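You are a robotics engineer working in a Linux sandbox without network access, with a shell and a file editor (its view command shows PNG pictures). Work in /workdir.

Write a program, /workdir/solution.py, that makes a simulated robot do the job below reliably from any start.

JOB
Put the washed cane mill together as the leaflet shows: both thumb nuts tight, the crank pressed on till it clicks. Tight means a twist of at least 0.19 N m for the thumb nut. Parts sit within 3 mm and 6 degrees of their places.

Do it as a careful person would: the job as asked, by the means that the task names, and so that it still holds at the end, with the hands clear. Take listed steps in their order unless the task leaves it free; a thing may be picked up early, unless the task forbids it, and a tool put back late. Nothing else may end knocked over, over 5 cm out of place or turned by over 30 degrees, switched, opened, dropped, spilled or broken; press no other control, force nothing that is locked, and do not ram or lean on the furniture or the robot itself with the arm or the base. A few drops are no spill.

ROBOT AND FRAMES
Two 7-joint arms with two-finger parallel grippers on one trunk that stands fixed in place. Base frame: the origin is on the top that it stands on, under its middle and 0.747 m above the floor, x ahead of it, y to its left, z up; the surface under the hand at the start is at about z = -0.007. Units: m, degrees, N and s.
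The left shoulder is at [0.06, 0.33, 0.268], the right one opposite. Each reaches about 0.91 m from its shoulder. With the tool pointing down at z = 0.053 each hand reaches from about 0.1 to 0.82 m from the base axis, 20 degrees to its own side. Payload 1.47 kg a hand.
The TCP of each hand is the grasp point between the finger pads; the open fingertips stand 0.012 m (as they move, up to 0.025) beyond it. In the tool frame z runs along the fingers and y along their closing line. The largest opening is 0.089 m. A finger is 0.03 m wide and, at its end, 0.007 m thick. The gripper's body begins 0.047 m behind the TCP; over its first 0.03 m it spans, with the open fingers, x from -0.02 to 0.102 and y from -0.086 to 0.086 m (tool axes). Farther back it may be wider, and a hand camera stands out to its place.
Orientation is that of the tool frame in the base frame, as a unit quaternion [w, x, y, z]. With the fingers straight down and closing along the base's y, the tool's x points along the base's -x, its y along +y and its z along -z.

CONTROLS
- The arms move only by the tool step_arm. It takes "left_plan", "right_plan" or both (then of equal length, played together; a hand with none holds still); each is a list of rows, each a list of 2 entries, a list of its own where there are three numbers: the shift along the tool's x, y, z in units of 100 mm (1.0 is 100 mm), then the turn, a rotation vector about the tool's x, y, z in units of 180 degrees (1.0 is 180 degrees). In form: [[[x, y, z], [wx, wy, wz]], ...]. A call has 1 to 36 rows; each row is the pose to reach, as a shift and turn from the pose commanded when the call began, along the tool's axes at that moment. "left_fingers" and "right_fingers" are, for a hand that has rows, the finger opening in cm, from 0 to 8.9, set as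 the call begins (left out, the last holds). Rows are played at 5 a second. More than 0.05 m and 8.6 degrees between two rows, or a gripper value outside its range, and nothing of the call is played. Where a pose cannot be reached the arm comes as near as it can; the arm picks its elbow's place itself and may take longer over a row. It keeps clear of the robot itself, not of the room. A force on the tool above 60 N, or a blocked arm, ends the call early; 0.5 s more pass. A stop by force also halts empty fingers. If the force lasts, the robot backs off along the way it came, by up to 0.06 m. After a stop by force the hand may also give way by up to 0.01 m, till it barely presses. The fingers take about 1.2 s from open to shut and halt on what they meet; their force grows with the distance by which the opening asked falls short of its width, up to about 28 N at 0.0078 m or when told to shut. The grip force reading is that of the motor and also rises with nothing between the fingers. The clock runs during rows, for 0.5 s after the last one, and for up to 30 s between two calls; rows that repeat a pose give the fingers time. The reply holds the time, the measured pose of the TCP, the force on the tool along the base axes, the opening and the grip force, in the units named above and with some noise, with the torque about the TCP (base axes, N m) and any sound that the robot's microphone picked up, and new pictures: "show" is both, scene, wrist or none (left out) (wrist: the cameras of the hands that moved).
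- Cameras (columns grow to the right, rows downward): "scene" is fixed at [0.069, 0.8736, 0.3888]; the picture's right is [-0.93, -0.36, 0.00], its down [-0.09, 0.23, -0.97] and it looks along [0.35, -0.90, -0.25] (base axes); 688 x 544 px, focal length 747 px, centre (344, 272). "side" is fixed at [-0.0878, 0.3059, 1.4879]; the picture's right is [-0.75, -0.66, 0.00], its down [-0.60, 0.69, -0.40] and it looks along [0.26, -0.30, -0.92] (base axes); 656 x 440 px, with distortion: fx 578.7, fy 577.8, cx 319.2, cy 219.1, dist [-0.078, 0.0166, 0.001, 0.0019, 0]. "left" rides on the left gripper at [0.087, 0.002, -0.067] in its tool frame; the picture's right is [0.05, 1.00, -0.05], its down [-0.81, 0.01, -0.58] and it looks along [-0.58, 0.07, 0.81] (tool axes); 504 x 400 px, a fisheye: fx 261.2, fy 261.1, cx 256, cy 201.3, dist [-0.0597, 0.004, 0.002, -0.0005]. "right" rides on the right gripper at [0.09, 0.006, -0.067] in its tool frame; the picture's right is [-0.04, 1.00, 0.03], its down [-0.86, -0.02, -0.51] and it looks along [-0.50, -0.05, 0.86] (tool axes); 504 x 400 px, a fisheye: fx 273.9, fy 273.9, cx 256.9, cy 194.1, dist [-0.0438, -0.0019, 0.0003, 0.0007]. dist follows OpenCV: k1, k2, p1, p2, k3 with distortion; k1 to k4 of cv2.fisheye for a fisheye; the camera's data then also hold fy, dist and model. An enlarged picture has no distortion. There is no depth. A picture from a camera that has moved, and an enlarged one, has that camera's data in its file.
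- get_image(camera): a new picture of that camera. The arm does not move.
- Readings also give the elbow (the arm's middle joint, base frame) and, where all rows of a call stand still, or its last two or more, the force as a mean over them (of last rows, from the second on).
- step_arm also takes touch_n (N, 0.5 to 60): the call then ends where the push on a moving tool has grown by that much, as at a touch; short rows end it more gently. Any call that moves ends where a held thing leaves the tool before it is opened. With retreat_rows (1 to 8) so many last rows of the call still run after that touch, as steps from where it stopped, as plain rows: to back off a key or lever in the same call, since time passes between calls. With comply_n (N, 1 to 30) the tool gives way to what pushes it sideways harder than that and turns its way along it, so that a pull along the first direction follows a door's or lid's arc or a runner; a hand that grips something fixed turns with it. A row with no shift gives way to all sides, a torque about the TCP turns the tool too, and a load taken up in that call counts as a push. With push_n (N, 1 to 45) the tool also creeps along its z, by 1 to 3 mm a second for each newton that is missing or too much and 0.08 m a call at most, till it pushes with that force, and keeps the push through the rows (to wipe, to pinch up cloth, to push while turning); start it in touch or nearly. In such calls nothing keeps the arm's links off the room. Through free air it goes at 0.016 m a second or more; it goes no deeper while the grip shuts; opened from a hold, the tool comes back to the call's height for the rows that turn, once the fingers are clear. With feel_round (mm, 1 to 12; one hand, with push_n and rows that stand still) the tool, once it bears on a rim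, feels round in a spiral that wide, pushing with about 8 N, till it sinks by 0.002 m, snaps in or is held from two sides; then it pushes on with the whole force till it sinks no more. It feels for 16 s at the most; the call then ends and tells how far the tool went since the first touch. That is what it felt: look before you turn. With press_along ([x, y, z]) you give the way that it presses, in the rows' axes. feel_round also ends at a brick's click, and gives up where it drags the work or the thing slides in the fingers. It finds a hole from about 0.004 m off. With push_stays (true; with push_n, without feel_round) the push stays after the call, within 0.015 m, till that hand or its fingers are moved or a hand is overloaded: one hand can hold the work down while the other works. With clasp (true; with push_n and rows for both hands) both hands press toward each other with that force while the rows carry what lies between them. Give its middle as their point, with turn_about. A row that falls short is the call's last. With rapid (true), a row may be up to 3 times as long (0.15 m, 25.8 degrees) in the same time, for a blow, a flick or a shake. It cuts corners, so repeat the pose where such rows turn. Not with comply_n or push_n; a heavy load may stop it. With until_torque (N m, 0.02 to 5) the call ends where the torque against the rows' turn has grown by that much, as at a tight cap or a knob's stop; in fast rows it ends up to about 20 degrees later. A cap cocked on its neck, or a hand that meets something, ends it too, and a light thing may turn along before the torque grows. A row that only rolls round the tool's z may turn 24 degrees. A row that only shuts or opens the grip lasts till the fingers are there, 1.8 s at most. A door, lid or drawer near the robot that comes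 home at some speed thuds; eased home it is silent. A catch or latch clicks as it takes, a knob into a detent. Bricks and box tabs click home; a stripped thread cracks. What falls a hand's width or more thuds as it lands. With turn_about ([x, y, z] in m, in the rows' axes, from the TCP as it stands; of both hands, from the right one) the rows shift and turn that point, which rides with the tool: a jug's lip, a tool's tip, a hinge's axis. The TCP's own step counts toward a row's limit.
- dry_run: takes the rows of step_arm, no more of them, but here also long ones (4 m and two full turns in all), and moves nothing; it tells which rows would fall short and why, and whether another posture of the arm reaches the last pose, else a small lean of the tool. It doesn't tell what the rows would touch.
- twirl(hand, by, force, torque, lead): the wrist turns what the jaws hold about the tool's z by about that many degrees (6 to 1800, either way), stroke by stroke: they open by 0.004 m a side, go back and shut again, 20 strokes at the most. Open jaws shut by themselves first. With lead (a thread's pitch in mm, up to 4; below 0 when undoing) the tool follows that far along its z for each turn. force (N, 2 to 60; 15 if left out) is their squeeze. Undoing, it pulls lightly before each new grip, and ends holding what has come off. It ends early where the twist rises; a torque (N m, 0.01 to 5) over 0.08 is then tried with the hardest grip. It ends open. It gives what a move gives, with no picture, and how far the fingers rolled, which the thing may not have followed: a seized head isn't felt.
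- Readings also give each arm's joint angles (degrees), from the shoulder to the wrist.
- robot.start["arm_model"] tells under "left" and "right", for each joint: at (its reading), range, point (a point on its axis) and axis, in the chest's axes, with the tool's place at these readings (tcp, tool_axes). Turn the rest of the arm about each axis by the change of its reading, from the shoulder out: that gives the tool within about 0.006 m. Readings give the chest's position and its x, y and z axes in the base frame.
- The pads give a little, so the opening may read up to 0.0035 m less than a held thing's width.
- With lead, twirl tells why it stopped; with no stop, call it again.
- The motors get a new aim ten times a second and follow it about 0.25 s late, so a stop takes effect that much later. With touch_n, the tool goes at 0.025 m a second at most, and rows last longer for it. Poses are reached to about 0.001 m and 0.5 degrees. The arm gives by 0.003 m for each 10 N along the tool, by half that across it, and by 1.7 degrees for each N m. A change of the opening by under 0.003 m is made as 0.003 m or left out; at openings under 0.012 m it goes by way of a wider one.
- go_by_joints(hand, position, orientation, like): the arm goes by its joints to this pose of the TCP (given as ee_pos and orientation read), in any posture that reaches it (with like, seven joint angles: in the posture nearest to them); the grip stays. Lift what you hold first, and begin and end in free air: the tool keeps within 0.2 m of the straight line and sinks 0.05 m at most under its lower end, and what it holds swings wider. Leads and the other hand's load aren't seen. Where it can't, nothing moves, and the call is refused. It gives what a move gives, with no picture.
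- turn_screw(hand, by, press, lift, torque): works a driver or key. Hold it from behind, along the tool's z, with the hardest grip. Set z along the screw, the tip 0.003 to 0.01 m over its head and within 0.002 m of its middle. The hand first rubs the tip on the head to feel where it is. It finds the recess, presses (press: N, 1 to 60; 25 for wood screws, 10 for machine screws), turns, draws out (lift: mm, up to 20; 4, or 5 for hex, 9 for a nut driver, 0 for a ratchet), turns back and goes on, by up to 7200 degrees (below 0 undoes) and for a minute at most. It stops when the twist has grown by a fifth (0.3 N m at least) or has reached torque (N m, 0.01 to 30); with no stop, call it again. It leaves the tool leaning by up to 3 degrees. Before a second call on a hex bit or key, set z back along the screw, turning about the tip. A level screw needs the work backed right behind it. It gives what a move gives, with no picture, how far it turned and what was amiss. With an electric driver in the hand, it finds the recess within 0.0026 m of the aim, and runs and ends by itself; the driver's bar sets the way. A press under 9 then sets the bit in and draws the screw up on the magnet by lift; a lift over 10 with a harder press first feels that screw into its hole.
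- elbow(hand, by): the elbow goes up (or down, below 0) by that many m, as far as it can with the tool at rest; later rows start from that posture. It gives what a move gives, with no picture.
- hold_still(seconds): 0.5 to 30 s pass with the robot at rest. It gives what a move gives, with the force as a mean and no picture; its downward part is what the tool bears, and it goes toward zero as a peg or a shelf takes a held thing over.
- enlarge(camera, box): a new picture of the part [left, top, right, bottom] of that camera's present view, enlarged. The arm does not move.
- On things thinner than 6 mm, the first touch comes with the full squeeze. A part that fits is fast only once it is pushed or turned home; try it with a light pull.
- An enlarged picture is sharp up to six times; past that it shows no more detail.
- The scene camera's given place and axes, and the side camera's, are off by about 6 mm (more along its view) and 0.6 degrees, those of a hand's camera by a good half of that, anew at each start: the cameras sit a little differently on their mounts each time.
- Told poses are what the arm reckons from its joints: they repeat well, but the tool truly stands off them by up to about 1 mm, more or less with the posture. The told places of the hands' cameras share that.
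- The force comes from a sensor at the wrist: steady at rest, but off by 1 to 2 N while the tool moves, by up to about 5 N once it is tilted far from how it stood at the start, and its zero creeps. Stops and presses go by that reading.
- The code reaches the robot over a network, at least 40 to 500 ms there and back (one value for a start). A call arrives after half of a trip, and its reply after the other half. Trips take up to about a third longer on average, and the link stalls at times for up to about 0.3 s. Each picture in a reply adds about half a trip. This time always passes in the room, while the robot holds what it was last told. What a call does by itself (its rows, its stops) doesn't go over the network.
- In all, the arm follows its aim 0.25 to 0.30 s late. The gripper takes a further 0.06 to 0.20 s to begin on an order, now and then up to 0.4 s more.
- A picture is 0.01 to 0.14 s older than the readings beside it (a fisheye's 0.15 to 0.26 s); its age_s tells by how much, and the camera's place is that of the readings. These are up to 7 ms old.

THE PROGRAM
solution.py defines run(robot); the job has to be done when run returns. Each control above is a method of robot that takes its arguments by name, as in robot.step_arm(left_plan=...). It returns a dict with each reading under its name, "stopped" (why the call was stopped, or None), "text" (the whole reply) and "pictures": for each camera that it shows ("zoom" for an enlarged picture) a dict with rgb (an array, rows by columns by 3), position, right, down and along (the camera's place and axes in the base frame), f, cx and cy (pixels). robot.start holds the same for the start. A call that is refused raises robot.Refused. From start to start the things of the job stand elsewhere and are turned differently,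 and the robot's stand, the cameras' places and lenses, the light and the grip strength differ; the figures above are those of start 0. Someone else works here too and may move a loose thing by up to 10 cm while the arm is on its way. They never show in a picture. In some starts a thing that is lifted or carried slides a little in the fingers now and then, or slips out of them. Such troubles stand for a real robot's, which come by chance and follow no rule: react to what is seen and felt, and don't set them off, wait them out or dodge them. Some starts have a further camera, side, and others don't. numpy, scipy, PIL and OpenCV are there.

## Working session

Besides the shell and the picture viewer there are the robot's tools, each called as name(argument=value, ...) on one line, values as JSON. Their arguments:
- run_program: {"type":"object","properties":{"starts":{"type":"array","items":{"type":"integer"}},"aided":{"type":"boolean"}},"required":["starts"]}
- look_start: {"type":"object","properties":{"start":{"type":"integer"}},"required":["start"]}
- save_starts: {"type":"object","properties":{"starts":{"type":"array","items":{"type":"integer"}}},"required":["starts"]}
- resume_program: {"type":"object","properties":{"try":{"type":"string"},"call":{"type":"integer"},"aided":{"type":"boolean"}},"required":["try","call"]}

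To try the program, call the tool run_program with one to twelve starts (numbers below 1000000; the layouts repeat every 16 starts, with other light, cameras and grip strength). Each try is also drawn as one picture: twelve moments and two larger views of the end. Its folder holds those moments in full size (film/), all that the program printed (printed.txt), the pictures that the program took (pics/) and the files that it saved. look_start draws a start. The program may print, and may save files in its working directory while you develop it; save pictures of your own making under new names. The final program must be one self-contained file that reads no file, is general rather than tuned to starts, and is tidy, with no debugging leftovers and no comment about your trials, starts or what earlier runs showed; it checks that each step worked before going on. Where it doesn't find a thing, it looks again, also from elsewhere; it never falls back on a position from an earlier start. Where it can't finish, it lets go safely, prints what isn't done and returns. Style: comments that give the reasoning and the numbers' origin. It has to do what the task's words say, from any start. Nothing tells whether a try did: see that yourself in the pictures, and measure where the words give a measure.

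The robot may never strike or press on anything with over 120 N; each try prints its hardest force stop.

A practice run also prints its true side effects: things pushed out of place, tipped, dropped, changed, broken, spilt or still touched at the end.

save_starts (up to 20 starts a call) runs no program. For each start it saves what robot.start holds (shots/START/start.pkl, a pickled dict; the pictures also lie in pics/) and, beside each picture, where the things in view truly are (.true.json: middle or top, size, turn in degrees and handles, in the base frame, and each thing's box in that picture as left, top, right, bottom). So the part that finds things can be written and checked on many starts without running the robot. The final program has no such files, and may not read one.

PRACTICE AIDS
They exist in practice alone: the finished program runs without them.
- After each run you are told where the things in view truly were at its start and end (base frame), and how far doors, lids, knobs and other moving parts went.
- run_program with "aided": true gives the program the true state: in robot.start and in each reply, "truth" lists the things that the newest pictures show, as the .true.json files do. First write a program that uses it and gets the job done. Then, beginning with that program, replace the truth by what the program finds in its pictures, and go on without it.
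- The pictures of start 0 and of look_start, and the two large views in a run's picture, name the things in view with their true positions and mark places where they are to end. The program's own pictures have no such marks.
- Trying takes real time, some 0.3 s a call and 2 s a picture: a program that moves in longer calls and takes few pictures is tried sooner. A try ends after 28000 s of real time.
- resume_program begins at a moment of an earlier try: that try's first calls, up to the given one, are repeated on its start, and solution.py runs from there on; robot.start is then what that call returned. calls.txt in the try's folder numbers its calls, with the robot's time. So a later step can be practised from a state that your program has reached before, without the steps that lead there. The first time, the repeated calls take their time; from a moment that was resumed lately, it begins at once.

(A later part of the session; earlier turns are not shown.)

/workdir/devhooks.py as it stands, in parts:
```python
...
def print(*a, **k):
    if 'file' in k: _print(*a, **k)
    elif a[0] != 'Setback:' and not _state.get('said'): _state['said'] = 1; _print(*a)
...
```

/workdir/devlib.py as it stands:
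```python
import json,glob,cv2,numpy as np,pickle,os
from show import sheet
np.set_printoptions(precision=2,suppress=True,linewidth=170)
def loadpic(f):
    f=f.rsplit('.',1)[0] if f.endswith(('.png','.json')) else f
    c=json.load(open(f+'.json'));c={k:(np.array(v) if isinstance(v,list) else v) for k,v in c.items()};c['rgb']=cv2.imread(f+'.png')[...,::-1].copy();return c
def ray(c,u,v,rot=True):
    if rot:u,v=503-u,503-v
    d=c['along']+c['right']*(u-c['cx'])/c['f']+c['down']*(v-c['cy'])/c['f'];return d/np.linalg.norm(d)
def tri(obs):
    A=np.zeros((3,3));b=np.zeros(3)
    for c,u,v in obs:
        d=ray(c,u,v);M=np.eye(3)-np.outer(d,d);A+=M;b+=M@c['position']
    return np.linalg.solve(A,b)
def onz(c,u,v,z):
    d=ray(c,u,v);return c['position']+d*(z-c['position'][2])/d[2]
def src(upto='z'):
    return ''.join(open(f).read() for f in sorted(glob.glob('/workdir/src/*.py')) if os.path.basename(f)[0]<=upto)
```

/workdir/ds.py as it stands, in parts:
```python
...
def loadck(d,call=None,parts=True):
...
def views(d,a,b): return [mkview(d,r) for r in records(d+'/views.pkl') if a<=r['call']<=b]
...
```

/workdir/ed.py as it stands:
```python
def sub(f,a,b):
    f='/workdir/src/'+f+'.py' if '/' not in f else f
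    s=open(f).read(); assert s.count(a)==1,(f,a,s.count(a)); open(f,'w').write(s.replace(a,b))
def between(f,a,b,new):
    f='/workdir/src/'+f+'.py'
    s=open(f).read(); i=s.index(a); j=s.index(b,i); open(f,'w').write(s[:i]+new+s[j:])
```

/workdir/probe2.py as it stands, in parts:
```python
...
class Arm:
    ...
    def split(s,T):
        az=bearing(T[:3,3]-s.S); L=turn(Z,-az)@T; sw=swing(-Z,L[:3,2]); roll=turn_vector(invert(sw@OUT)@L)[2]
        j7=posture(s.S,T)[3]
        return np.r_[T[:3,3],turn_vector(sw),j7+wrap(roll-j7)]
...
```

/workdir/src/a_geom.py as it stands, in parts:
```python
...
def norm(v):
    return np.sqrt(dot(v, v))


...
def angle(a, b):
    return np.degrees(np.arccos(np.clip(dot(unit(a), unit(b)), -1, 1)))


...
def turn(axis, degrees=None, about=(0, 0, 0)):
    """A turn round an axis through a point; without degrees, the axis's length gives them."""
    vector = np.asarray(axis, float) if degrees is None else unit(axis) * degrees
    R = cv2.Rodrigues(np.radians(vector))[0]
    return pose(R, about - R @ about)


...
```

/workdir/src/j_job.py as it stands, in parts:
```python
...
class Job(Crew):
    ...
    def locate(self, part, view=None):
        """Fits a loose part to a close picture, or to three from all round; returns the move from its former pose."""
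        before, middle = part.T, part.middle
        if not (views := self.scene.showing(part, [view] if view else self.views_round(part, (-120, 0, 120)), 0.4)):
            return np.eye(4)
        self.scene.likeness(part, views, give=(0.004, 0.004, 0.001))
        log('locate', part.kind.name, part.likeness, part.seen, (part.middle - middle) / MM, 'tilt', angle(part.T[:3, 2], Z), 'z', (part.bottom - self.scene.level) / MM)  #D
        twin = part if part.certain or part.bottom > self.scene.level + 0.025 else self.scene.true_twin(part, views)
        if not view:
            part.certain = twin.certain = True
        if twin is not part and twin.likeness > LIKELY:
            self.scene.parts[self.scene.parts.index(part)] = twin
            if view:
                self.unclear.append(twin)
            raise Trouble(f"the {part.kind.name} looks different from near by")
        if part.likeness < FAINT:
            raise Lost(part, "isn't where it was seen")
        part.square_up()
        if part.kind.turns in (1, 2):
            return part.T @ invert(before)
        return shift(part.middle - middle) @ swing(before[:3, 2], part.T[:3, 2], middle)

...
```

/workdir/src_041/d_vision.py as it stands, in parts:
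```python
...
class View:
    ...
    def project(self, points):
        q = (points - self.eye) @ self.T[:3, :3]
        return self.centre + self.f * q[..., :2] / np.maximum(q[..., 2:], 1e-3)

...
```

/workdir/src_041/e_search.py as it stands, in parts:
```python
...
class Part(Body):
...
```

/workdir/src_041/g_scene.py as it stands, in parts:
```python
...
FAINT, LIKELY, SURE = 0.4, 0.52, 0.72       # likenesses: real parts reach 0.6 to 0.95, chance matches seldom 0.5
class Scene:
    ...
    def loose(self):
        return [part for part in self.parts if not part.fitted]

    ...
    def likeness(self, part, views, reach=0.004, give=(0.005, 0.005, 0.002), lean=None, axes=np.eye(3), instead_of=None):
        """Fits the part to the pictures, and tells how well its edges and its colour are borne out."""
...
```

```bash
cd /workdir && export OPENBLAS_NUM_THREADS=1 && cat > t_lean.py <<'EOF'
from ds import *
import re
rows=[]
for l in open('/tmp/loc.txt'):
    m=re.match(r'(\S+) \[\d+s c(\d+) cpu\d+\] locate (bush|thumb nut) (\S+) (\d+)',l)
    rows.append((m[1],int(m[2]),m[3],float(m[4]),l))
for k in('bush','thumb nut'):
    print(k,np.percentile([r[3] for r in rows if r[2]==k],[0,2,5,10,25,50,75,100]).round(2))
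for d,c,k,like,l in rows:
    if like<0.62:
        sc=loadck(d,c);vs=views(d,c,c)
        if not vs: continue
        v=vs[0];cands=[p for p in sc.loose() if p.kind.name==k]
        p=min(cands,key=lambda p:norm(v.project(p.middle)-252))
        T0=p.T;a=sc.likeness(p,[v],give=(0.004,0.004,0.001))
        tr=[Part(p.kind,turn(7*w*ax,about=p.middle)@p.T,p.size) for ax in(X,Y) for w in(-1,1)]
        for t in tr: sc.likeness(t,[v],give=(0.004,0.004,0.001),instead_of=p)
        b=max(tr,key=lambda t:t.likeness)
        print(d[5:],c,k,like,'re',round(a,2),'tilt0',angle(T0[:3,2],Z).round(),'-> free',round(b.likeness,2),'tilt',angle(b.T[:3,2],Z).round(1),'dist',norm(p.middle-v.eye).round(2))
EOF
python3 t_lean.py
```

```text
bush [0.   0.73 0.76 0.8  0.87 0.92 0.94 0.99]
thumb nut [0.01 0.42 0.55 0.59 0.67 0.7  0.74 0.83]
040_start42 689 bush 0.61 re 0.79 tilt0 90.0 -> free 0.81 tilt 90.0 dist 0.35
040_start42 747 thumb nut 0.48 re 0.48 tilt0 0.0 -> free 0.56 tilt 2.5 dist 0.34
040_start48 761 thumb nut 0.61 re 0.61 tilt0 0.0 -> free 0.7 tilt 3.1 dist 0.34
040_start50 702 thumb nut 0.57 re 0.57 tilt0 0.0 -> free 0.72 tilt 3.9 dist 0.34
040_start50 738 thumb nut 0.42 re 0.35 tilt0 0.0 -> free 0.59 tilt 9.1 dist 0.39
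040_start50 742 thumb nut 0.48 re 0.48 tilt0 0.0 -> free 0.7 tilt 8.1 dist 0.32
040_start50 744 thumb nut 0.28 re 0.32 tilt0 0.0 -> free 0.64 tilt 8.3 dist 0.15
040_start50 772 thumb nut 0.55 re 0.54 tilt0 10.0 -> free 0.56 tilt 9.2 dist 0.39
040_start52 579 thumb nut 0.58 re 0.58 tilt0 0.0 -> free 0.64 tilt 4.2 dist 0.35
040_start52 581 thumb nut 0.01 re 0.02 tilt0 0.0 -> free 0.02 tilt 7.0 dist 0.16
041_start45 686 thumb nut 0.58 re 0.58 tilt0 0.0 -> free 0.6 tilt 0.4 dist 0.33
041_start51 141 bush 0.0 re 0.0 tilt0 0.0 -> free 0.0 tilt 7.0 dist 0.15
041_start51 640 thumb nut 0.59 re 0.59 tilt0 0.0 -> free 0.61 tilt 1.4 dist 0.33
041_start53 805 thumb nut 0.59 re 0.57 tilt0 0.0 -> free 0.59 tilt 0.3 dist 0.13
041_start57 648 thumb nut 0.59 re 0.59 tilt0 0.0 -> free 0.63 tilt 2.8 dist 0.34
041_start58 172 bush 0.0 re 0.0 tilt0 0.0 -> free 0.0 tilt 7.0 dist 0.15
041_start61 285 bush 0.0 re 0.0 tilt0 0.0 -> free 0.0 tilt 7.0 dist 0.14
041_start62 635 bush 0.18 re 0.12 tilt0 70.0 -> free 0.14 tilt 65.7 dist 0.38
```

```bash
cd /workdir && export OPENBLAS_NUM_THREADS=1 && cp -r src src_v1 && python3 - <<'EOF'
from ed import *
sub('j_job','''        self.scene.likeness(part, views, give=(0.004, 0.004, 0.001))
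        log('locate\'''','''        give = (0.004, 0.004, 0.001)
        if self.scene.likeness(part, views, give=give) < LIKELY:
            # Its rim may be propped on the mill's foot or on a board's edge. So small a lean shows only from near by.
            propped = [Part(part.kind, turn(7 * way * axis, about=middle) @ before, part.size) for axis in (X, Y) for way in (-1, 1)]
            best = max(propped, key=lambda trial: self.scene.likeness(trial, views, give=give, instead_of=part))
            if best.likeness > LIKELY:
                part.T, part.likeness, part.evidence, part.seen = best.T, best.likeness, best.evidence, best.seen
        log('locate\'''')
EOF
grep -h "found thumb\|leaflet" runs/044_start*/log.txt; for s in 212 217 221 223; do echo == $s; cat runs/043_start$s/printed.txt; done; cat src/i_crew.py
```

```text
[150s c132 cpu16] leaflet 222
[150s c132 cpu42] found thumb nut 0.66 [385.13  44.48   7.01] tilt 0.0
[150s c132 cpu42] found thumb nut 0.66 [431.16 204.4    3.44] tilt 0.0
[152s c126 cpu16] leaflet 203
[152s c126 cpu56] found thumb nut 0.68 [ 373.46 -373.16   -0.39] tilt 0.0
[152s c126 cpu56] found thumb nut 0.58 [469.18 127.31  -1.51] tilt 0.0
[168s c134 cpu16] leaflet 186
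[168s c134 cpu91] found thumb nut 0.8 [228.74  -3.94   4.29] tilt 0.0
[250s c206 cpu92] leaflet 187
[250s c206 cpu99] found thumb nut 0.72 [352.6  -74.87   8.54] tilt 21.64
== 212
Setback: the fingers can't get at the thumb nut
Setback: the fingers can't get at the thumb nut
Setback: the thumb nut can't be got at
== 217
Setback: the bush slipped out of the fingers
Setback: the chute slipped out of the fingers
Setback: the chute looks different from near by
Setback: the chute won't go in
Setback: stopped in row 2 (right hand): the force on the tool changed by as much as was asked; the commanded pose now lies on the row's line, as far along as the tool got
Setback: stopped in row 2 (right hand): the force on the tool changed by as much as was asked; the commanded pose now lies on the row's line, as far along as the tool got
Setback: stopped in row 2 (right hand): the force on the tool changed by as much as was asked; the commanded pose now lies on the row's line, as far along as the tool got
Setback: stopped in row 2 (right hand): the force on the tool changed by as much as was asked; the commanded pose now lies on the row's line, as far along as the tool got
Setback: stopped in row 2 (right hand): the force on the tool changed by as much as was asked; the commanded pose now lies on the row's line, as far along as the tool got
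Setback: stopped in row 2 (right hand): the force on the tool changed by as much as was asked; the commanded pose now lies on the row's line, as far along as the tool got
Setback: the chute slipped out of the fingers
Setback: the chute lies otherwise than it seemed
Setback: the bush isn't where it was seen
== 221
Setback: the feed plate slipped out of the fingers
Setback: the cup slipped out of the fingers
Setback: the fingers can't get at the thumb nut
Setback: the fingers can't get at the thumb nut
Setback: the thumb nut can't be got at
Setback: the thumb nut slipped out of the fingers
== 223
Setback: the cup slipped out of the fingers
Setback: the chute won't go in
Setback: the bush slipped out of the fingers
Setback: the thumb nut slipped out of the fingers
Setback: the thumb nut can't be put there as it is held
Setback: the thumb nut slipped out of the fingers
Setback: the thumb nut slipped out of the fingers
# ----------------------------------------------------------------------------
# Getting about, and looking round
# ----------------------------------------------------------------------------

AMPLE = 0.008                   # clearance for a swing: arm_model is good to 6 mm
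SIGHT = unit((-0.36, 0, 1))     # in the tool frame: 20 degrees off the tool, it passes clear of the open fingers
ATTITUDES = np.array([turn(Z, side) @ turn(Y, slant) @ turn(Z, heading - side) @ DOWN @ swing(SIGHT, Z)
                      for slant in (0, 15, 30, 45) for side in range(0, 360 if slant else 1, 30)
                      for heading in range(0, 360, 15)])


class Crew:
    """The two arms in their scene. One works at a time, while the other waits out at its side."""

    def __init__(self, robot):
        self.arms, self.scene = [Arm(robot, side) for side in ("left", "right")], Scene()

    def clearance(self, arm, poses):
        """The narrowest gap round the arm and its load in these poses, counted up to what is ample."""
        middles, radii = arm.balls(poses, arm.width)
        elbow_room = arm.elbow_room(middles, radii).min()
        if arm.held:
            load = apply(arm.hold, arm.held.shape.skin * arm.held.size * MM)
            middles, radii = np.concatenate([middles, apply(poses, load)], axis=-2), np.r_[radii, [0.003] * len(load)]
        return min(elbow_room + AMPLE, self.scene.room(middles, radii, self.scene.bodies(arm.held), enough=AMPLE).min())

    def swing(self, arm, T):
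        """Swings over to T: directly if that way is free, else with the hand held out level on the way."""
        def clearance(stops):
            postures = [arm.joints] + [arm.posture(stop)[0] for stop in stops]
            way = [arm.tool_at(joints) for a, b in itertools.pairwise(postures) for joints in np.linspace(a, b, 14)[1:]]
            return self.clearance(arm, np.array(way[:-1]))

        # Held out further inward than 55 degrees, the hand would meet the pole between the arms.
        outward = np.sign(arm.shoulder[1])
        azimuths = [outward * max(outward * azimuth, -55) for azimuth in (arm.joints[0], arm.posture(T)[0][0])]
        near, far = ([arm.held_out(azimuth, radius) for azimuth in azimuths] for radius in (0.3, 0.42))
        ways = [[T], *([stop, T] for stop in near + far), [*near, T], [*far, T]]
        while len(ways) > 3:
            stops = next((way for way in ways if clearance(way) == AMPLE), None) or max(ways, key=clearance)
            if len(stops) > 1 or clearance(stops) < AMPLE: log('via', len(stops), clearance(stops) / MM)  #D
            with contextlib.suppress(Refusal):
                for stop in stops:
                    arm.swing_to(stop)
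                return
            ways = [way for way in ways if way is not stops]
        arm.shunned.append(T)
        raise Refusal("the arm finds no way there")

    def park(self, arm):
        """Turned out a little further than sideways, the arm also has its shoulder's bulge out of the other's way."""
        if not arm.parked:
            self.swing(arm, arm.held_out(105 * np.sign(arm.shoulder[1]), 0.42))
            arm.parked = True

    def travel(self, arm, T):
        self.park(self.arms[arm is self.arms[0]])
        arm.parked = False
        self.swing(arm, T)

    def stand_over(self, target, distance, toward=Z, heading=0, arms=None):
        """Brings a camera to look at the target, from as nearly that direction as it can, and returns its arm.
        The hand's heading counts from the line that runs from the shoulder out to the target."""
        choices = []
        for arm in arms or self.arms:
            poses, back = ATTITUDES.copy(), -ATTITUDES[:, :3, :3] @ SIGHT
            poses[:, :3, 3] = target + distance * back - poses[:, :3, :3] @ arm.mount[:3, 3]
            joints, easy, _ = arm.posture(poses)
            # In degrees off the direction: a twisted wrist, the own shoulder in the picture and a change of arms cost too.
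            cramped = np.maximum(0.22 - norm((target + back * 0.28 - arm.shoulder)[:, :2]), 0)
            cost = (angle(back, toward) + np.abs(joints[:, 4]) / 4 + 200 * cramped + 8 * arm.parked
                    + np.abs(wrap(bearing(poses[:, :3, 0]) - bearing(target - arm.shoulder) - heading)) / 6)
            usable = easy & (poses[:, 2, 3] > self.scene.ceiling + 0.012)
            choices += zip(cost[usable], itertools.repeat(arm), poses[usable])
        for _, arm, T in sorted(choices, key=lambda choice: choice[0]):
            if self.clearance(arm, T) == AMPLE:
                with contextlib.suppress(Refusal):
                    self.travel(arm, T)
                    arm.settle(WIDEST)
                    return arm
        raise Trouble("there is no place to look from")

    def find_mill(self):
        """Looks along the table, from the middle outward, for the mill's base."""
        for y in (0.0, -0.2, 0.2, -0.45, 0.45):
            target = np.array([0.35, y, 0])
            arm = self.stand_over(target, 0.55)
            for _, (mill, *_) in search(arm.look(ball(target, 0.36)[[0, 1, 3, 4]]), [MILL], 0, 1)[:2]:
                view = arm.look(ball(mill.middle, 1.15 * mill.radius))
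                for reach in (0.016, 0.006):
                    fit(mill, [view], reach=reach, give=(0.02,) * 3, lean=(1, 1, 10))
                log('mill', y, mill.support, mill.seen, mill.T[:3, 3] / MM, bearing(mill.T[:3, 0]))  #D
                if mill.support > 0.55 and mill.seen > 400:
                    self.scene.mill = mill
                    return
        raise Trouble("the mill's base is nowhere to be seen")

    def calibrate(self):
        """The hands' cameras sit some millimetres off their told places, and the holes leave about one.
        So each camera sees the mill from seven sides, and what makes all views agree is taken as true:
        the cameras' places, the mill's pose and the kit's size."""
        mill, arms, sightings = self.scene.mill, sorted(self.arms, key=lambda arm: arm.parked), []
        ray = (arms[0].T @ arms[0].mount - mill.T)[:3, 3]
        for arm in arms:
            target = mill.world((0, -25, 50))
            for distance, slant, side, heading in ((0.52, 10, 180, 0), (0.33, 20, 110, 110), (0.48, 45, 100, 110), (0.38, 45, 0, 0),
                                                   (0.30, 20, 0, 0), (0.48, 45, -100, -110), (0.33, 20, -110, -110)):
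                toward = (turn(Z, bearing(target - arm.shoulder) + side) @ turn(Y, slant))[:3, 2]
                self.stand_over(target, distance, toward, heading, [arm])
                view = arm.look(ball(mill.middle, 1.05 * mill.radius))
                sightings.append((arm, view, view.T))
            arm.gains = colour_gains([view for owner, view, _ in sightings if owner is arm])
        marks = np.array([(-100, 0, 150), (100, 0, 150), (-100, -50, 40), (100, 30, 40)])

        def unpack(x):
            placed = shift(x[12:15] * MM) @ turn(x[15:18], about=mill.T[:3, 3]) @ level
            return {arm: shift(c[:3] * MM) @ turn(c[3:]) for arm, c in zip(self.arms, (x[:6], x[6:12]))}, placed, 1 + x[18] / 100

        def misfit(x):
            corrections, T, size = unpack(x)
            # One picture can't tell a large mill from a near one: the marks scale about the lens.
            errors = [seen * size - apply(invert(told @ corrections[arm]) @ T, marks * size * MM) for arm, told, seen in good]
            # What is known beforehand: the cameras' tolerances (mm and degrees), a level table, sizes within some percent.
            priors = np.r_[x[:12] / np.tile([3, 3, 5, 0.4, 0.4, 0.4], 2), x[15:17] / 0.05, x[18] / 3]
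            return np.r_[np.ravel(np.divide(errors, (0.0004, 0.0004, 0.0008))), priors]

        # Kits differ by 5 % in size, and by as much does the distance at which the mill was found.
        for reach, shares in ((0.014, (-0.06, -0.03, 0, 0.03, 0.06)), (0.008, (0,)), (0.003, (0,))):
            good = []
            for arm, view, told in sightings:
                seen = max((Part(MILL, shift(share * ray) @ mill.T, (1 - share) * mill.size) for share in shares),
                           key=lambda trial: fit(trial, [view], reach=reach, give=(0.02,) * 3, lean=(1, 1, 2)))
                if seen.support > 0.5:
                    good.append((arm, told, apply(invert(view.T), seen.world(marks)) / seen.size))
            log('calib', len(good))  #D
            if any(sum(owner is arm for owner, _, _ in good) < 3 for arm in self.arms):
                raise Trouble("the mill's base doesn't show clearly enough")
            level = shift(mill.T[:3, 3]) @ turn(Z, bearing(mill.T[:3, 0]))
            solution = least_squares(misfit, np.zeros(19), loss="soft_l1", f_scale=1.5)
            log(solution.x.round(2), 'rms', np.std(solution.fun[:-15]) / 2, np.abs(solution.fun[:-15]).reshape(-1, 12).max(1) / 2)  #D
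            corrections, mill.T, mill.size = unpack(solution.x)
            for arm, view, told in sightings:
                arm.correction, view.T = corrections[arm], told @ corrections[arm]

    def survey_views(self, sideways, out):
        """Pictures of the table from six places in two rows, `out` mm off the mill, at about two pixels a millimetre."""
        mill = self.scene.mill
        for x, y in ((-400, -out), (-400, out), (0, out), (0, -out), (400, -out), (400, 130))[::1 if sideways < 0 else -1]:
            arm = self.stand_over(mill.world((x, y, 0)), 0.52, mill.T[:3, :3] @ (sideways, 0.4 if y < 0 else -0.1, 1))
            for dx, dy in itertools.product((-100, 100), (-90, 90)):
                yield arm.look(mill.world([(x + dx + a, y + dy + b, 0) for a in (-135, 135) for b in (-125, 125)]))

    def survey(self, fallen=False):
        """Looks the table over from two sides. While parts are missing, it goes on out to its edges, then from low down."""
        views = []
        for sideways, out in ((0.3, 175), (0.15, 265), (0.6, 175)):
            views += [*self.survey_views(-sideways, out), *self.survey_views(sideways, out)]
            self.scene.find_leaflet(views)
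            self.scene.recognise(views, fallen)
            if not any(map(self.scene.short_of, KINDS)):
                break
            fallen = True

    def review(self, arm, point, *without):
        """Checks that the loose parts within the hand's sweep round a point still lie as they did.
        One that has twice been missed and found again at the same spot is just hard to see from here."""
        for part in self.scene.loose():
            skin = part.world(part.shape.skin)
            if part not in without and norm((skin - point)[:, :2]).min() < 0.13 and arm.faces(skin).all():
                if self.scene.times_doubted(part) < 2 and not self.scene.still_there(part, [arm.close_up(part)]):
                    raise Lost(part, "isn't where it was seen")

    def seek(self):
        """Looks round the places where parts went missing: they may have been moved by 0.1 m, or have rolled."""
        scene = self.scene
        while scene.lost:
            place, views = scene.lost.pop(), []
            for sides in (((0, -0.3), (0, 0.3)), ((-0.3, 0), (0.3, 0))):
                if any(map(scene.short_of, KINDS)):
                    for side in sides:
                        arm = self.stand_over(place, 0.45, (*side, 1))
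                        views += [arm.look(ball(place + (x, y, 0), 0.14)) for x in (-0.07, 0.07) for y in (-0.07, 0.07)]
                    scene.recognise(views, fallen=True)
```

```bash
cd /workdir && sed -n '1,3p;500,505p' runs/043_start217/calls.txt | cut -c1-220; ls runs/043_start217; sed -n 255,290p src/j_job.py; grep -n "def rise" -B1 -A22 src/f_arm.py; grep -n "def play" -A22 src/f_arm.py; grep -n "CHUTE = " -A12 src/c_parts.py; grep -n "Step(CHUTE" -A2 src/c_parts.py
```

```text
1 3.8 s go_by_joints
2 6.9 s go_by_joints
3 9.2 s go_by_joints
500 855.4 s enlarge
501 858.2 s step_arm
502 861.2 s go_by_joints
503 862.3 s hold_still
504 862.4 s enlarge
505 862.6 s enlarge
calls.txt
film
film.png
pics
printed.txt
solution.py
            self.press_on(arm, place)
        elif step.kind is not NUT:
            self.let_go(arm)
            arm.rise(0.035)
            if not self.sits(part, place, [arm.close_up(part)]):
                self.withdraw(arm)
                if not self.sits(part, place, self.views_round(part)):
                    raise Trouble(f"the {part.kind.name} sits askew") if part.likeness > FAINT else Lost(part, "fell out")
        # From here on, the drawing tells its place better than the pictures do.
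        part.T = pose((swing(part.T[:3, 2], T[:3, 2]) @ part.T)[:3, :3], T[:3, 3])
        step.part, part.fitted = part, True
        self.withdraw(arm)

    def mishap(self, arm, part, place, what):
        """Sees how a part that couldn't be fitted has been left, so that it can be taken up again; returns the trouble."""
        self.withdraw(arm)
        self.sits(part, place, self.views_round(part))
        return Trouble(f"the {part.kind.name} {what}") if part.likeness > FAINT else Lost(part, "fell off the mill")

    def lower(self, arm, aim, home, unloaded):
        """Goes down while the part still sinks, since a chamfer often gives way just as the touch ends the move.
        The hand yields to sideways force, whose friction would hold the part up."""
        before = np.inf
        while home < arm.held.T[2, 3] < before - 0.0004:
            before, (x, y, _) = arm.held.T[2, 3], GIVE * (arm.force - unloaded)
            arm.feel_down(shift((x, y, aim - before)) @ arm.aim, GENTLY)
            log('in', (arm.held.T[2, 3] - home) / MM, (arm.force - unloaded) @ arm.T[:3, :3])  #D

    def twists(self, arm, T):
        """Up to four turns of 15 degrees, the way that the hand has more room for, round the held part's axis."""
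        heading = bearing((arm.held.T @ invert(T))[:3, 0])
        free = np.isfinite(self.held_costs(arm, [Stop(turn(Z, heading, T[:3, 3]) @ T, 24)], 0.002))
        count, way = max((np.cumprod(free[way::way][:4]).sum(), way) for way in (1, -1))
        return (turn(Z, 15 * way, arm.held.T[:3, 3]) for _ in range(count))

    def work_in(self, arm, step, place):
209-
210:    def rise(self, height):
211-        self.move(shift(height * Z) @ self.aim)
212-
213-    def feel_down(self, T, force, step=0.001):
214-        """Lines up over T and creeps down to it; tells whether something pushed back on the way."""
215-        start = shift((self.aim - T)[2, 3] * Z) @ T
216-        if not np.allclose(start, self.aim, atol=[0.01, 0.01, 0.01, 0.0003]):
217-            self.play(line(self.aim, start, 0.002))
218-        stopped = self.play(line(self.aim, T, step), touch_n=force)["stopped"]
219-        if stopped:
220-            self.aim = shift((self.T - T)[2, 3] * Z) @ T
221-        return bool(stopped)
222-
223-    def press(self, force, unloaded, T=None):
224-        """Pushes plumb down, while it turns to T if that is given, and lets off again till the force reads as unloaded.
225-        The push leaves the aim up to 0.8 mm deeper for each newton; with no load, the aim is where the tool is."""
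226-        rows = [self.aim] * 10 if T is None else line(self.aim, T, 0.002, 4) + [T]
227-        self.play(rows, push_n=force, press_along=(-self.aim[2, :3]).tolist())
228-        log('pressed', force, self.T[:3, 3] / MM, self.force - unloaded, self.torque)  #D
229-        for _ in range(12):
230-            if norm(load := self.force - unloaded) > 2.5:
231-                self.play([shift(GIVE * load) @ self.aim] * 2)
232-        self.aim = pose(self.aim[:3, :3], self.T[:3, 3])
185:    def play(self, poses, fingers=None, **options):
186-        if fingers is not None:
187-            options[self.side + "_fingers"] = float(np.clip(fingers, 0, WIDEST) * 100)
188-        for i in range(0, len(poses), 36):
189-            steps = invert(self.aim) @ np.array(poses[i:i + 36])
190-            rows = np.stack([steps[:, :3, 3] * 10, turn_vector(steps) / 180], axis=1)
191-            reply = self.call("step_arm", self.aim @ steps[-1], **{self.side + "_plan": rows.tolist()}, **options)
192-            if reply["stopped"]:
193-                break
194-        return reply
195-
196-    def move(self, T):
197-        """A straight move that must get through. At 12 mm a row, a blow would end below 120 N:
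198-        60 N at the stop, and 50 N more for the 15 mm that the arm runs on. On the way down, a touch ends it."""
199-        options = {"touch_n": WARILY} if T[2, 3] < self.aim[2, 3] - 0.002 else {}
200-        if stopped := self.play(line(self.aim, T, 0.012) + [T], **options)["stopped"]:
201-            raise Trouble(stopped)
202-        log('home', (self.T[:3, 3] - T[:3, 3]) / MM, turn_vector(self.T @ invert(T)))  #D
203-        if norm(self.T[:3, 3] - T[:3, 3]) > 0.005:
204-            self.aim = self.T
205-            self.shunned.append(T)
206-            raise Barred("the arm fell short of its aim")
207-        # The arm ends some 0.4 mm off, mostly by chance, so only a share of that is put down to sag.
93:CHUTE = Kind("chute", 1, chute_shape(), ("grey",), 1, [(0, 0.316, 1)], [X, -X, (0, 0.052, -1)],
94-             [Grip(X, 26.4, (0, -30, 14), (0, -2, 25)), Grip((0, 1, 0.052), 56.3, (-13, -12.8, 14), (13, -13.4, 25), final=False)])
95-TOP_PLATE = Kind("top plate", 1, Shape([box((-121.2, 121.2), (-19.8, 19.8), (0, PLATE))],
96-                                       [*(bore(10.1, 0, PLATE, x) for x in ROLLERS_X),
97-                                        *(bore(4.58, 0, PLATE, x) for x in POSTS_X)], step=3),
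98-                 ("green",), 2, [Z], [], [Grip(Y, 39.7, (-16, 0, 0), (16, 0, PLATE))])
99-NUT = Kind("thumb nut", 2, Shape([Lathe([(4.05, 0), (8.4, 0), (8.4, 4.9), (13.45, 4.9), (13.45, 15.17), (4.05, 15.17)])],
100-                                 step=1.5),
101-           ("grey",), 0, [Z], [-Z, X],
102-           [Grip(Y, 28.2, (0, 0, 4.9), (0, 0, 15.1), on_axis=True), Grip(Y, 16.8, (0, 0, 0), (0, 0, 4.4), final=False)])
103-CRANK = Kind("crank", 1, Shape([Lathe([(7.3, 0), (12.27, 0), (12.27, HUB), (0, HUB), (0, HUB_BORE), (6, HUB_BORE), (6, 1.3)]),
104-                                box((9, 111.9), (-6.95, 6.95), (8.0, 15.3)),
105-                                Lathe([(0, 15.3), (9.45, 15.3), (9.45, 56.4), (6.6, 59.2), (0, 59.2)], shift((102.6, 0, 0)))]),
133:            Step(CHUTE, "in the small slot", CHUTE_SLOT, SLOT_DEPTH, proud=5),
134-            Step(TOP_PLATE, "on the posts", (0, 0, POST_TOP), STUD_TOP - POST_TOP),
135-            *(Step(BUSH, f"in the top plate ({side})", (x, 0, plate_top - SHANK),
```

```bash
cd /workdir && export OPENBLAS_NUM_THREADS=1 && cat > t_rep.py <<'EOF'
from ds import *
d='runs/'+sys.argv[1]
fs=sorted(glob.glob(d+'/pics/*_zoom.json'),key=lambda f:int(os.path.basename(f).split('_')[0]))
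N=[int(os.path.basename(f).split('_')[0]) for f in fs];P=np.array([json.load(open(f))['position'] for f in fs])
seen=set()
for i in range(len(fs)):
    near=[k for k in range(i,len(fs)) if norm(P[k]-P[i])<0.012]
    if len(near)>=6 and i not in seen: print(P[i],[N[k] for k in near][:50]);seen|=set(near)
EOF
python3 t_rep.py 043_start217 | tail -14 | cut -c1-260; echo; python3 t_rep.py 043_start223 | tail -14 | cut -c1-260
```

```text
[0.17 0.06 0.16] [566, 567, 571, 573, 574, 578, 580, 581, 585, 587, 588, 592, 594, 596, 600, 602, 603, 607, 609, 610, 614, 616, 617, 621, 623, 624, 628, 630, 631, 635, 637, 638, 642, 644, 645, 649, 652, 653, 657, 659, 660, 664, 666, 667, 671, 894, 895]
[0.24 0.06 0.3 ] [676, 677, 678, 688, 689, 690, 700, 701, 702, 711, 712, 713, 722, 723, 724, 734, 735, 736, 745, 746, 747]
[0.24 0.06 0.09] [683, 695, 706, 717, 729, 740]

[ 0.49 -0.55  0.36] [384, 385, 386, 387, 388, 395]
[ 0.18 -0.17  0.19] [404, 405, 408, 410, 411, 414, 416, 417, 420, 422, 423]
[ 0.35 -0.27  0.16] [598, 599, 603, 605, 606, 610, 612, 613, 617, 619, 620, 624, 626, 627, 631, 633, 634, 638, 640, 641, 645, 647, 648, 653, 655, 656, 660, 662, 663, 667, 669, 670, 674, 676, 677, 681, 683, 684, 688, 690, 691, 695, 697, 698, 703, 752, 753, 757,
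```

```bash
cd /workdir && export OPENBLAS_NUM_THREADS=1 && cat > mz.py <<'EOF'
import cv2,sys,numpy as np
out=sys.argv[1];ims=[];d=None
for a in sys.argv[2:]:
    if 'start' in a: d='runs/'+a;continue
    im=cv2.resize(cv2.imread(f'{d}/pics/{int(a):03d}_zoom.png'),(330,330),interpolation=cv2.INTER_AREA);im=(255*(im/255.)**0.75).astype(np.uint8)
    cv2.putText(im,f'{d[-3:]} {a}',(3,15),0,0.5,(0,255,255),1);ims.append(im)
ims+=[ims[0]*0]*(-len(ims)%4)
cv2.imwrite(out,np.vstack([np.hstack(ims[i:i+4]) for i in range(0,len(ims),4)]))
EOF
python3 mz.py v/chute.png 043_start217 566 567 571 578 671 676 683 740 043_start223 598 599 603 703
```

```text
(no output)
```

View /workdir/v/chute.png

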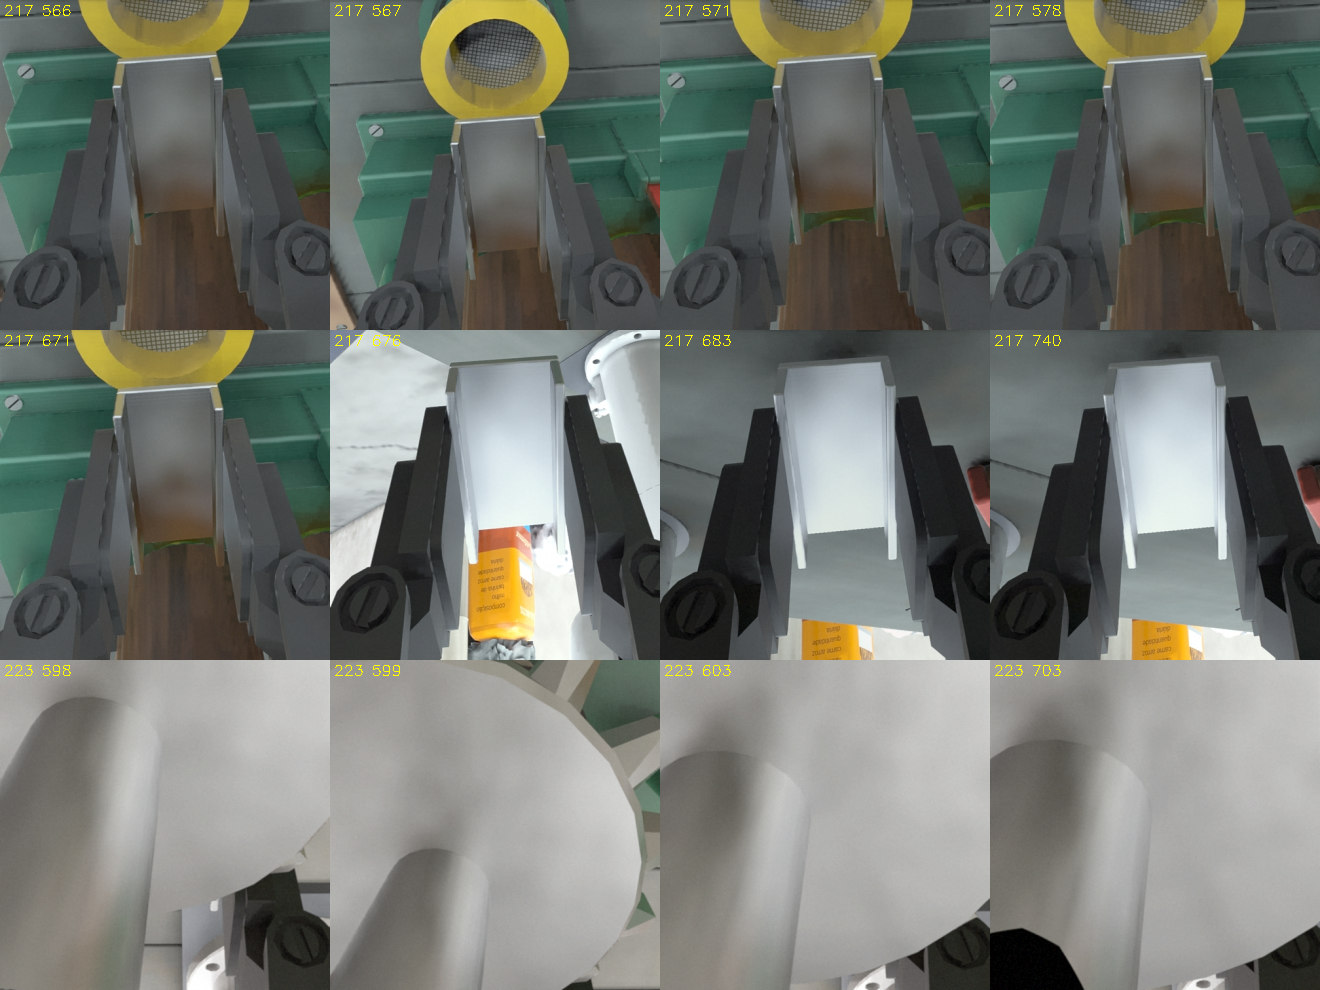

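```bash
cd /workdir && cat src/h_plan.py; grep -n "def chute_shape" -A14 src/c_parts.py
```

```text
# ----------------------------------------------------------------------------
# Choosing grasps. Costs have no unit: 1 is a slight drawback, such as a tool
# that leans by 45 degrees.
# ----------------------------------------------------------------------------

HOP = 4.0           # the cost of setting a part down and taking it up anew
STEEPEST = 62       # leaning further, the wrist comes down on the table
RISES = np.array([0, 4, 9, 16, 25, 37, 52, 70, 92, 118, 150]) * MM


def spins(count):
    return np.array([turn(Z, 360 * i / count) for i in range(count)])


class Grasp:
    """The tool's pose in the part's frame. Turned round a part's own axis, it counts as the same grasp."""

    def __init__(self, grip, T, width, cost=0.0, final=True):
        self.grip, self.T, self.width, self.cost, self.final = grip, T, width, cost, final and grip.serves_to_fit(T)
        self.hand, self.opening = hand_balls(round(width / MM), grip.gap), width + 2 * grip.gap * MM


def turning_spots(kind, part, frame, width):
    """Offsets and depths at which a hand with these axes just clears the table in two of the part's rests.
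    Parts that are lower than the pads are wide can be turned over only so."""
    hand, hull = hand_balls(round(width / MM), GAP), apply(invert(frame), part.world(part.shape.hull))
    ups = [up for rest in kind.rests + kind.falls for up in (rest @ spins(1 if kind.turns == 1 else 2) @ frame)[:, 2, :3]
           if angle(up, -Z) < STEEPEST and abs(up[1]) < 0.5]
    for pair in map(np.array, itertools.combinations(np.unique(np.round(ups, 4), axis=0), 2)):
        if abs(np.linalg.det(pair[:, ::2])) > 0.5:
            heights = (pair @ hull.T).min(1) - (pair @ hand[:, :3].T - hand[:, 3]).min(1)
            for margins in itertools.product((0.0002, 0.001), repeat=2):
                yield (np.linalg.solve(pair[:, ::2], heights + margins) + (0, fingertip(width))) / MM


@functools.cache
def grasps_for(kind, size):
    """Every way of laying the pads on a grip's patch: from all round its closing line, off centre, deep and shallow."""
    part, found = Body(kind.shape, np.eye(4), size), []
    # A roller's teeth may stand anyhow, and the pads keep 4 mm below them.
    phases = [np.eye(4), *(shift(0.004 * Z) @ spins(4 * TEETH)[:4] if kind.turns == TEETH else ())]
    for grip in kind.grips:
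        width, centre = grip.width * size * MM, part.world(grip.corners.mean(0))
        patch = part.world(list(itertools.product(*(np.unique(np.linspace(a, b, 12)) for a, b in grip.corners.T))))
        hand = hand_balls(round(width / MM), 1)
        for degrees, flip in itertools.product(range(0, 360, 15), (0, 180) if kind.turns == 1 else (0,)):
            frame = shift(centre) @ turn(grip.closing, degrees) @ swing(Y, grip.closing) @ turn(Z, flip)
            q = apply(invert(frame), patch) / MM
            end = q[:, 2].max()
            depths = [depth for depth in (-2.5, 0, 2, 4.5, 8) if depth < end - 3] + [end - 1.5, end + 4]
            firm_spots = itertools.product((0, -5.5, 5.5, -11, 11), depths)
            for firm, spots in ((True, firm_spots), (False, turning_spots(kind, part, frame, width))):
                for offset, depth in spots:
                    borne = q[(np.abs(q[:, 0] - offset) < 14) & (q[:, 2] < depth)]
                    T = frame @ shift((offset * MM, 0, depth * MM - fingertip(width)))
                    holds = len(borne) > len(q) / 4 if firm else len(borne) > 1 and borne[:, 2].min() < depth - 1.5
                    if holds and all(np.all(part.distance(apply(phase @ T, hand[:, :3])) > hand[:, 3] - 0.0003) for phase in phases):
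                        # A long line of contact keeps the part from pivoting, and a deep one from shooting out.
                        shallow = max(8 - (depth - borne[:, 2].min()), 0)
                        cost = abs(offset) / 12 + 8 / norm(np.ptp(borne, axis=0)) + shallow / 3 + depth / 200
                        found.append(Grasp(grip, T, width, cost, final=firm))
    return found


class Stop:
    """A pose that the part has on its way. Of the poses that look the same, any will do."""

    def __init__(self, T, turns, final=False):
        self.T, self.poses, self.final = T, T @ spins(turns), final


# The cost of a whole route, and its first leg: the arm takes the part with its tool at `tool` and brings it to `stop`.
Carry = collections.namedtuple("Carry", "cost planner arm grasp tool stop", defaults=[None] * 5)


def cheapest(carries):
    return min(carries, key=lambda carry: carry.cost, default=Carry(np.inf))


class Planner:
    """Finds the cheapest way for one part. Hands always come down and go up plumb, however the tool leans."""

    def __init__(self, crew, part, *ignored):
        self.scene, self.arms, self.part = crew.scene, crew.arms, part
        self.bodies = self.scene.bodies(part, *ignored)
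        self.tippy = [other for other in self.scene.loose() if other in self.bodies and other.tippy]
        # Teeth are brought into step later, by a slight turn of the wrist.
        self.turns = part.kind.turns if part.kind.turns in (1, 2) else 24

    def lift(self, T):
        return max(self.scene.ceiling - Part(self.part.kind, T, self.part.size).bottom, 0.06)

    def rough_costs(self, arm, stop, tools, hand):
        """What can be told at a glance: the lean, whether the arm is about long enough, and the table."""
        lean, flange = angle(tools[..., :3, 2], -Z), tools[..., :3, 3] - WRIST_BACK * tools[..., :3, 2] - arm.shoulder
        within = (lean < STEEPEST) & (norm(flange + self.lift(stop.T) * Z) < 0.71) & (norm(flange[..., :2]) > 0.15)
        lowest = (tools[..., 2, :3] @ np.swapaxes(hand[..., :3], -1, -2) - hand[..., None, :, 3]).min(-1) + tools[..., 2, 3]
        above = (lowest > self.scene.level) & (tools[..., 2, :] @ arm.mount[:, 3] > self.scene.level + 0.015)
        return np.where(within & above & (np.abs(tools[..., 2, 1]) < 0.5), (lean / (20 if stop.final else 45)) ** 2, np.inf)

    def costs(self, arm, stop, grasp, slack=0.0):
        """The cost of this grasp at each of the stop's poses; endless where it can't be had. Slack lessens the clearances."""
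        tools, lift, placed = stop.poses @ grasp.T, self.lift(stop.T), Body(self.part.shape, stop.T, self.part.size)
        hand = grasp.hand - (0, 0, 0, slack)
        costs = self.rough_costs(arm, stop, tools, hand)
        for rises, bodies in ((RISES[:1], self.bodies), (RISES[:7], [placed]), (RISES[RISES < lift], self.bodies)):
            live = np.isfinite(costs)
            if not live.any():
                return costs
            swept = apply(tools[live], hand[:, :3]) + rises[:, None, None, None] * Z
            room = self.scene.room(swept, hand[:, 3], bodies, enough=0.008)
            costs[live] += np.where(room.min(0) < 0, np.inf, 0)
        costs[live] += 2 * (1 - room.mean(0) / 0.008)
        # What stands tall on a small foot falls at the least touch.
        costs[live] += 5 * (1 - self.scene.room(swept, hand[:, 3], self.tippy, enough=0.012, table=False).min(0) / 0.012)
        ends = np.array([tools[live], shift(lift * Z) @ tools[live]])
        joints, easy, _ = arm.posture(ends)
        middles, radii = arm.balls(ends, grasp.width, grasp.grip.gap)
        elbow_room = arm.elbow_room(middles, radii).min(0)
        camera_room = self.scene.room(middles[..., len(hand):, :], radii[len(hand):], self.bodies).min(0)
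        # The robot itself refuses to come too close to its body, so a pose near that limit is at least worth a try.
        free = easy.all(0) & (np.minimum(elbow_room + 0.007, camera_room) > -1.5 * slack)
        costs[live] += np.where(free, 2 * (1 - camera_room / 0.01) + np.interp(elbow_room, (-0.007, 0, 0.03), (6, 1, 0)), np.inf)
        costs[live] += ((joints[0] / [300, 1e3, 1e3, 1e3, 100, 1e3, 250]) ** 2).sum(-1)
        costs[live] += np.maximum(np.abs(joints[0, :, 3::3]) - (172, 150), 0).sum(-1) / 7      # near the joints' ends
        # From about 0.04 N m round their closing line, a part sags between the pads.
        lever = np.cross(placed.world(placed.shape.core.mean(0)) - placed.world(grasp.grip.corners.mean(0)), Z)
        costs[live] += (self.part.kind.weight * (tools[live][:, :3, 1] @ lever) / 0.03) ** 2
        # What went wrong once is likely to again.
        for T in arm.shunned:
            costs[live] += 3 * np.maximum(1 - norm(((ends - T) @ arm.mount)[..., :3, 3]).min(0) / 0.12, 0)
        # The camera should have a free line to the part.
        sight = np.linspace((tools[live] @ arm.mount)[:, :3, 3], placed.middle, 9, axis=1)[:, :-2]
        costs[live] += (1 + 2 * stop.final) * np.minimum(-self.scene.room(sight, 0.01, self.bodies, enough=0) / 0.01, 1)
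        return costs

    def has_headroom(self, stop):
        """Whether the part itself passes the loose ones. Neighbours often touch, so it may graze them."""
        skin = Body(self.part.shape, stop.T, self.part.size).world(self.part.shape.skin)
        loose = [body for body in self.bodies if body in self.scene.parts and not body.fitted]
        return self.scene.room(skin + np.arange(0.006, 0.15, 0.006)[:, None, None] * Z, 0.0, loose).min() > -0.0012

    def resting_stops(self, rests=None, above=0.0):
        """Ways to lay the part on the bare table, or just above it: at the freest spot in easy reach of each arm, and of both."""
        scene, part = self.scene, self.part
        spots = np.array([(x, y, scene.level + 0.004) for x in np.arange(0.1, 0.66, 0.02) for y in np.arange(-0.7, 0.7, 0.02)])
        spots = spots[scene.inland(spots) > 0.1]
        room = np.min([body.distance(spots, within=0.2) for body in scene.bodies()], axis=0) - part.radius
        stretch = np.array([np.abs(norm((spots - arm.shoulder)[:, :2]) - 0.4) for arm in self.arms])
        # A round part that slips from the fingers may roll 0.2 m, so the table's edges are kept at a distance.
        merit = np.where(room > 0.005, np.minimum(room, 0.09) + 0.4 * np.minimum(scene.inland(spots), 0.23), -9)
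        chosen = {np.argmax(merit - 2 * off ** 2) for off in (*stretch, stretch.max(0))}
        stops = []
        for spot, rest in itertools.product(spots[list(chosen)], rests or part.kind.rests):
            for heading in range(0, 1 if rest[2, 2] > 0.999 and self.turns > 2 else 360, 45):
                lying = Body(part.shape, turn(Z, heading) @ rest, part.size)
                foot = np.r_[lying.middle[:2], lying.world(part.shape.hull)[:, 2].min()]
                stops.append(Stop(shift(np.r_[spot[:2], scene.level + above] - foot) @ lying.T, self.turns))
        return stops

    def shoves(self):
        """Ways to slide the part 70 mm with the backs of the shut fingers. The further from tall things it ends, the better."""
        scene, part, hand = self.scene, self.part, hand_balls(0, GAP)
        skin = part.world(part.shape.skin)
        height = part.bottom + min(np.ptp(skin[:, 2]) / 3, 0.007)       # low on the part, but just over the boards
        for heading in spins(24):
            across, way = heading[:3, :2].T
            moves = np.array([shift(length * way) for length in np.linspace(0, 0.07, 7)])
            stops, end = [Stop(move @ part.T, 1) for move in moves[::2]], apply(moves[-1], part.middle)
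            if scene.inland(end) < 0.05 or scene.room(apply(moves[1:], skin), 0.0, self.bodies, table=False).min() < -0.001:
                continue
            openness = min(body.distance(end[None] + 0.1 * Z, within=0.1)[0] for body in self.bodies)
            behind = part.middle - (dot(part.middle - skin, way).max() + 0.018) * way
            offsets = (0, -0.006, 0.006, -0.012, 0.012)
            for lean, flip, offset, arm in itertools.product(range(-45, 46, 15), spins(2), offsets, self.arms):
                tool = heading @ turn(Y, lean) @ flip @ DOWN
                low = apply(tool, hand[:, :3]) - hand[:, 3:] * Z
                foot = np.r_[low[low[:, 2] < low[:, 2].min() + 0.01, :2].mean(0), low[:, 2].min()]
                tool = shift(np.r_[behind[:2], height] + offset * across - foot) @ tool
                grasp = Grasp(part.kind.grips[0], invert(part.T) @ tool, 0)
                cost = np.mean([self.costs(arm, stop, grasp) for stop in stops]) + (abs(offset) - openness) / 0.01
                if np.isfinite(cost):
                    yield Carry(cost, self, arm, grasp, tool, stops[-1])

    def route(self, ends, between=()):
        """The first carry of the cheapest chain that leads to one of the ends.

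        All grasps begin with their rough costs; only those on the route that looks best are examined, till it holds."""
        start = Stop(shift(max(self.scene.level - self.part.bottom, 0) * Z) @ self.part.T, self.turns)
        grasps, stops = grasps_for(self.part.kind, self.part.size), [start, *between, *ends]
        poses, own = np.array([grasp.T for grasp in grasps]), np.array([grasp.cost + HOP for grasp in grasps])
        hands, final = np.array([grasp.hand for grasp in grasps]), np.array([grasp.final for grasp in grasps])
        table = np.full((len(stops), len(self.arms), len(grasps)), np.inf)
        for row, stop in zip(table, stops):
            if self.has_headroom(stop):
                tools, allowed = stop.poses @ poses[:, None], final | (not stop.final)
                row[:] = [np.where(allowed, self.rough_costs(arm, stop, tools, hands).min(1), np.inf) for arm in self.arms]
        carries, examined = np.array([(table + row + own).min((1, 2)) for row in table]), {}
        while len(examined) < 4000:
            total, before = dijkstra(carries, indices=0, return_predecessors=True)
            way = [len(stops) - len(ends) + np.argmin(total[-len(ends):])]
            if np.isinf(total[way[0]]):
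                break
            while way[0]:
                way.insert(0, before[way[0]])
            used = [(s, *np.unravel_index(np.argmin(table[a] + table[b] + own), table.shape[1:]))
                    for a, b in itertools.pairwise(way) for s in (a, b)]
            self.used, self.examined, self.stops = used, examined, stops  #D
            if all(key in examined for key in used):
                _, a, g = used[0]
                return Carry(total[way[-1]], self, self.arms[a], grasps[g], examined[used[0]] @ grasps[g].T, stops[way[1]])
            for s, a, g in set(used) - set(examined):
                costs = self.costs(self.arms[a], stops[s], grasps[g])
                table[s, a, g], examined[s, a, g] = costs.min(), stops[s].poses[costs.argmin()]
                carries[s] = carries[:, s] = (table + table[s] + own).min((1, 2))
        return Carry(np.inf)


40:def chute_shape():
41-    slope = shift((0, 1.2, 14.5)) @ turn(X, 3.0)
42-    return Shape([box((-9.5, 9.5), (-1.9, 1.9), (0, 15)), box((-13.2, 13.2), (-42.0, 14.3), (0, 1.9), slope),
43-                  *(box(x, (-42.0, 14.3), (0, 11.8), slope) for x in ((-13.2, -11.35), (11.35, 13.2)))])
44-
45-
46-class Grip:
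47-    """Where the pads may go: their closing line, the width there, and the patch between two corners
48-    that they bear on. Only a final grip serves to fit the part; the others serve to turn it over.
49-    What is to be screwed on must be held with the tool on its axis."""
50-
51-    def __init__(self, closing, width, corner, opposite, final=True, on_axis=False, gap=GAP):
52-        self.closing, self.width, self.final, self.on_axis = unit(closing), width, final, on_axis
53-        self.corners, self.gap = np.array([corner, opposite], float), gap
54-
```

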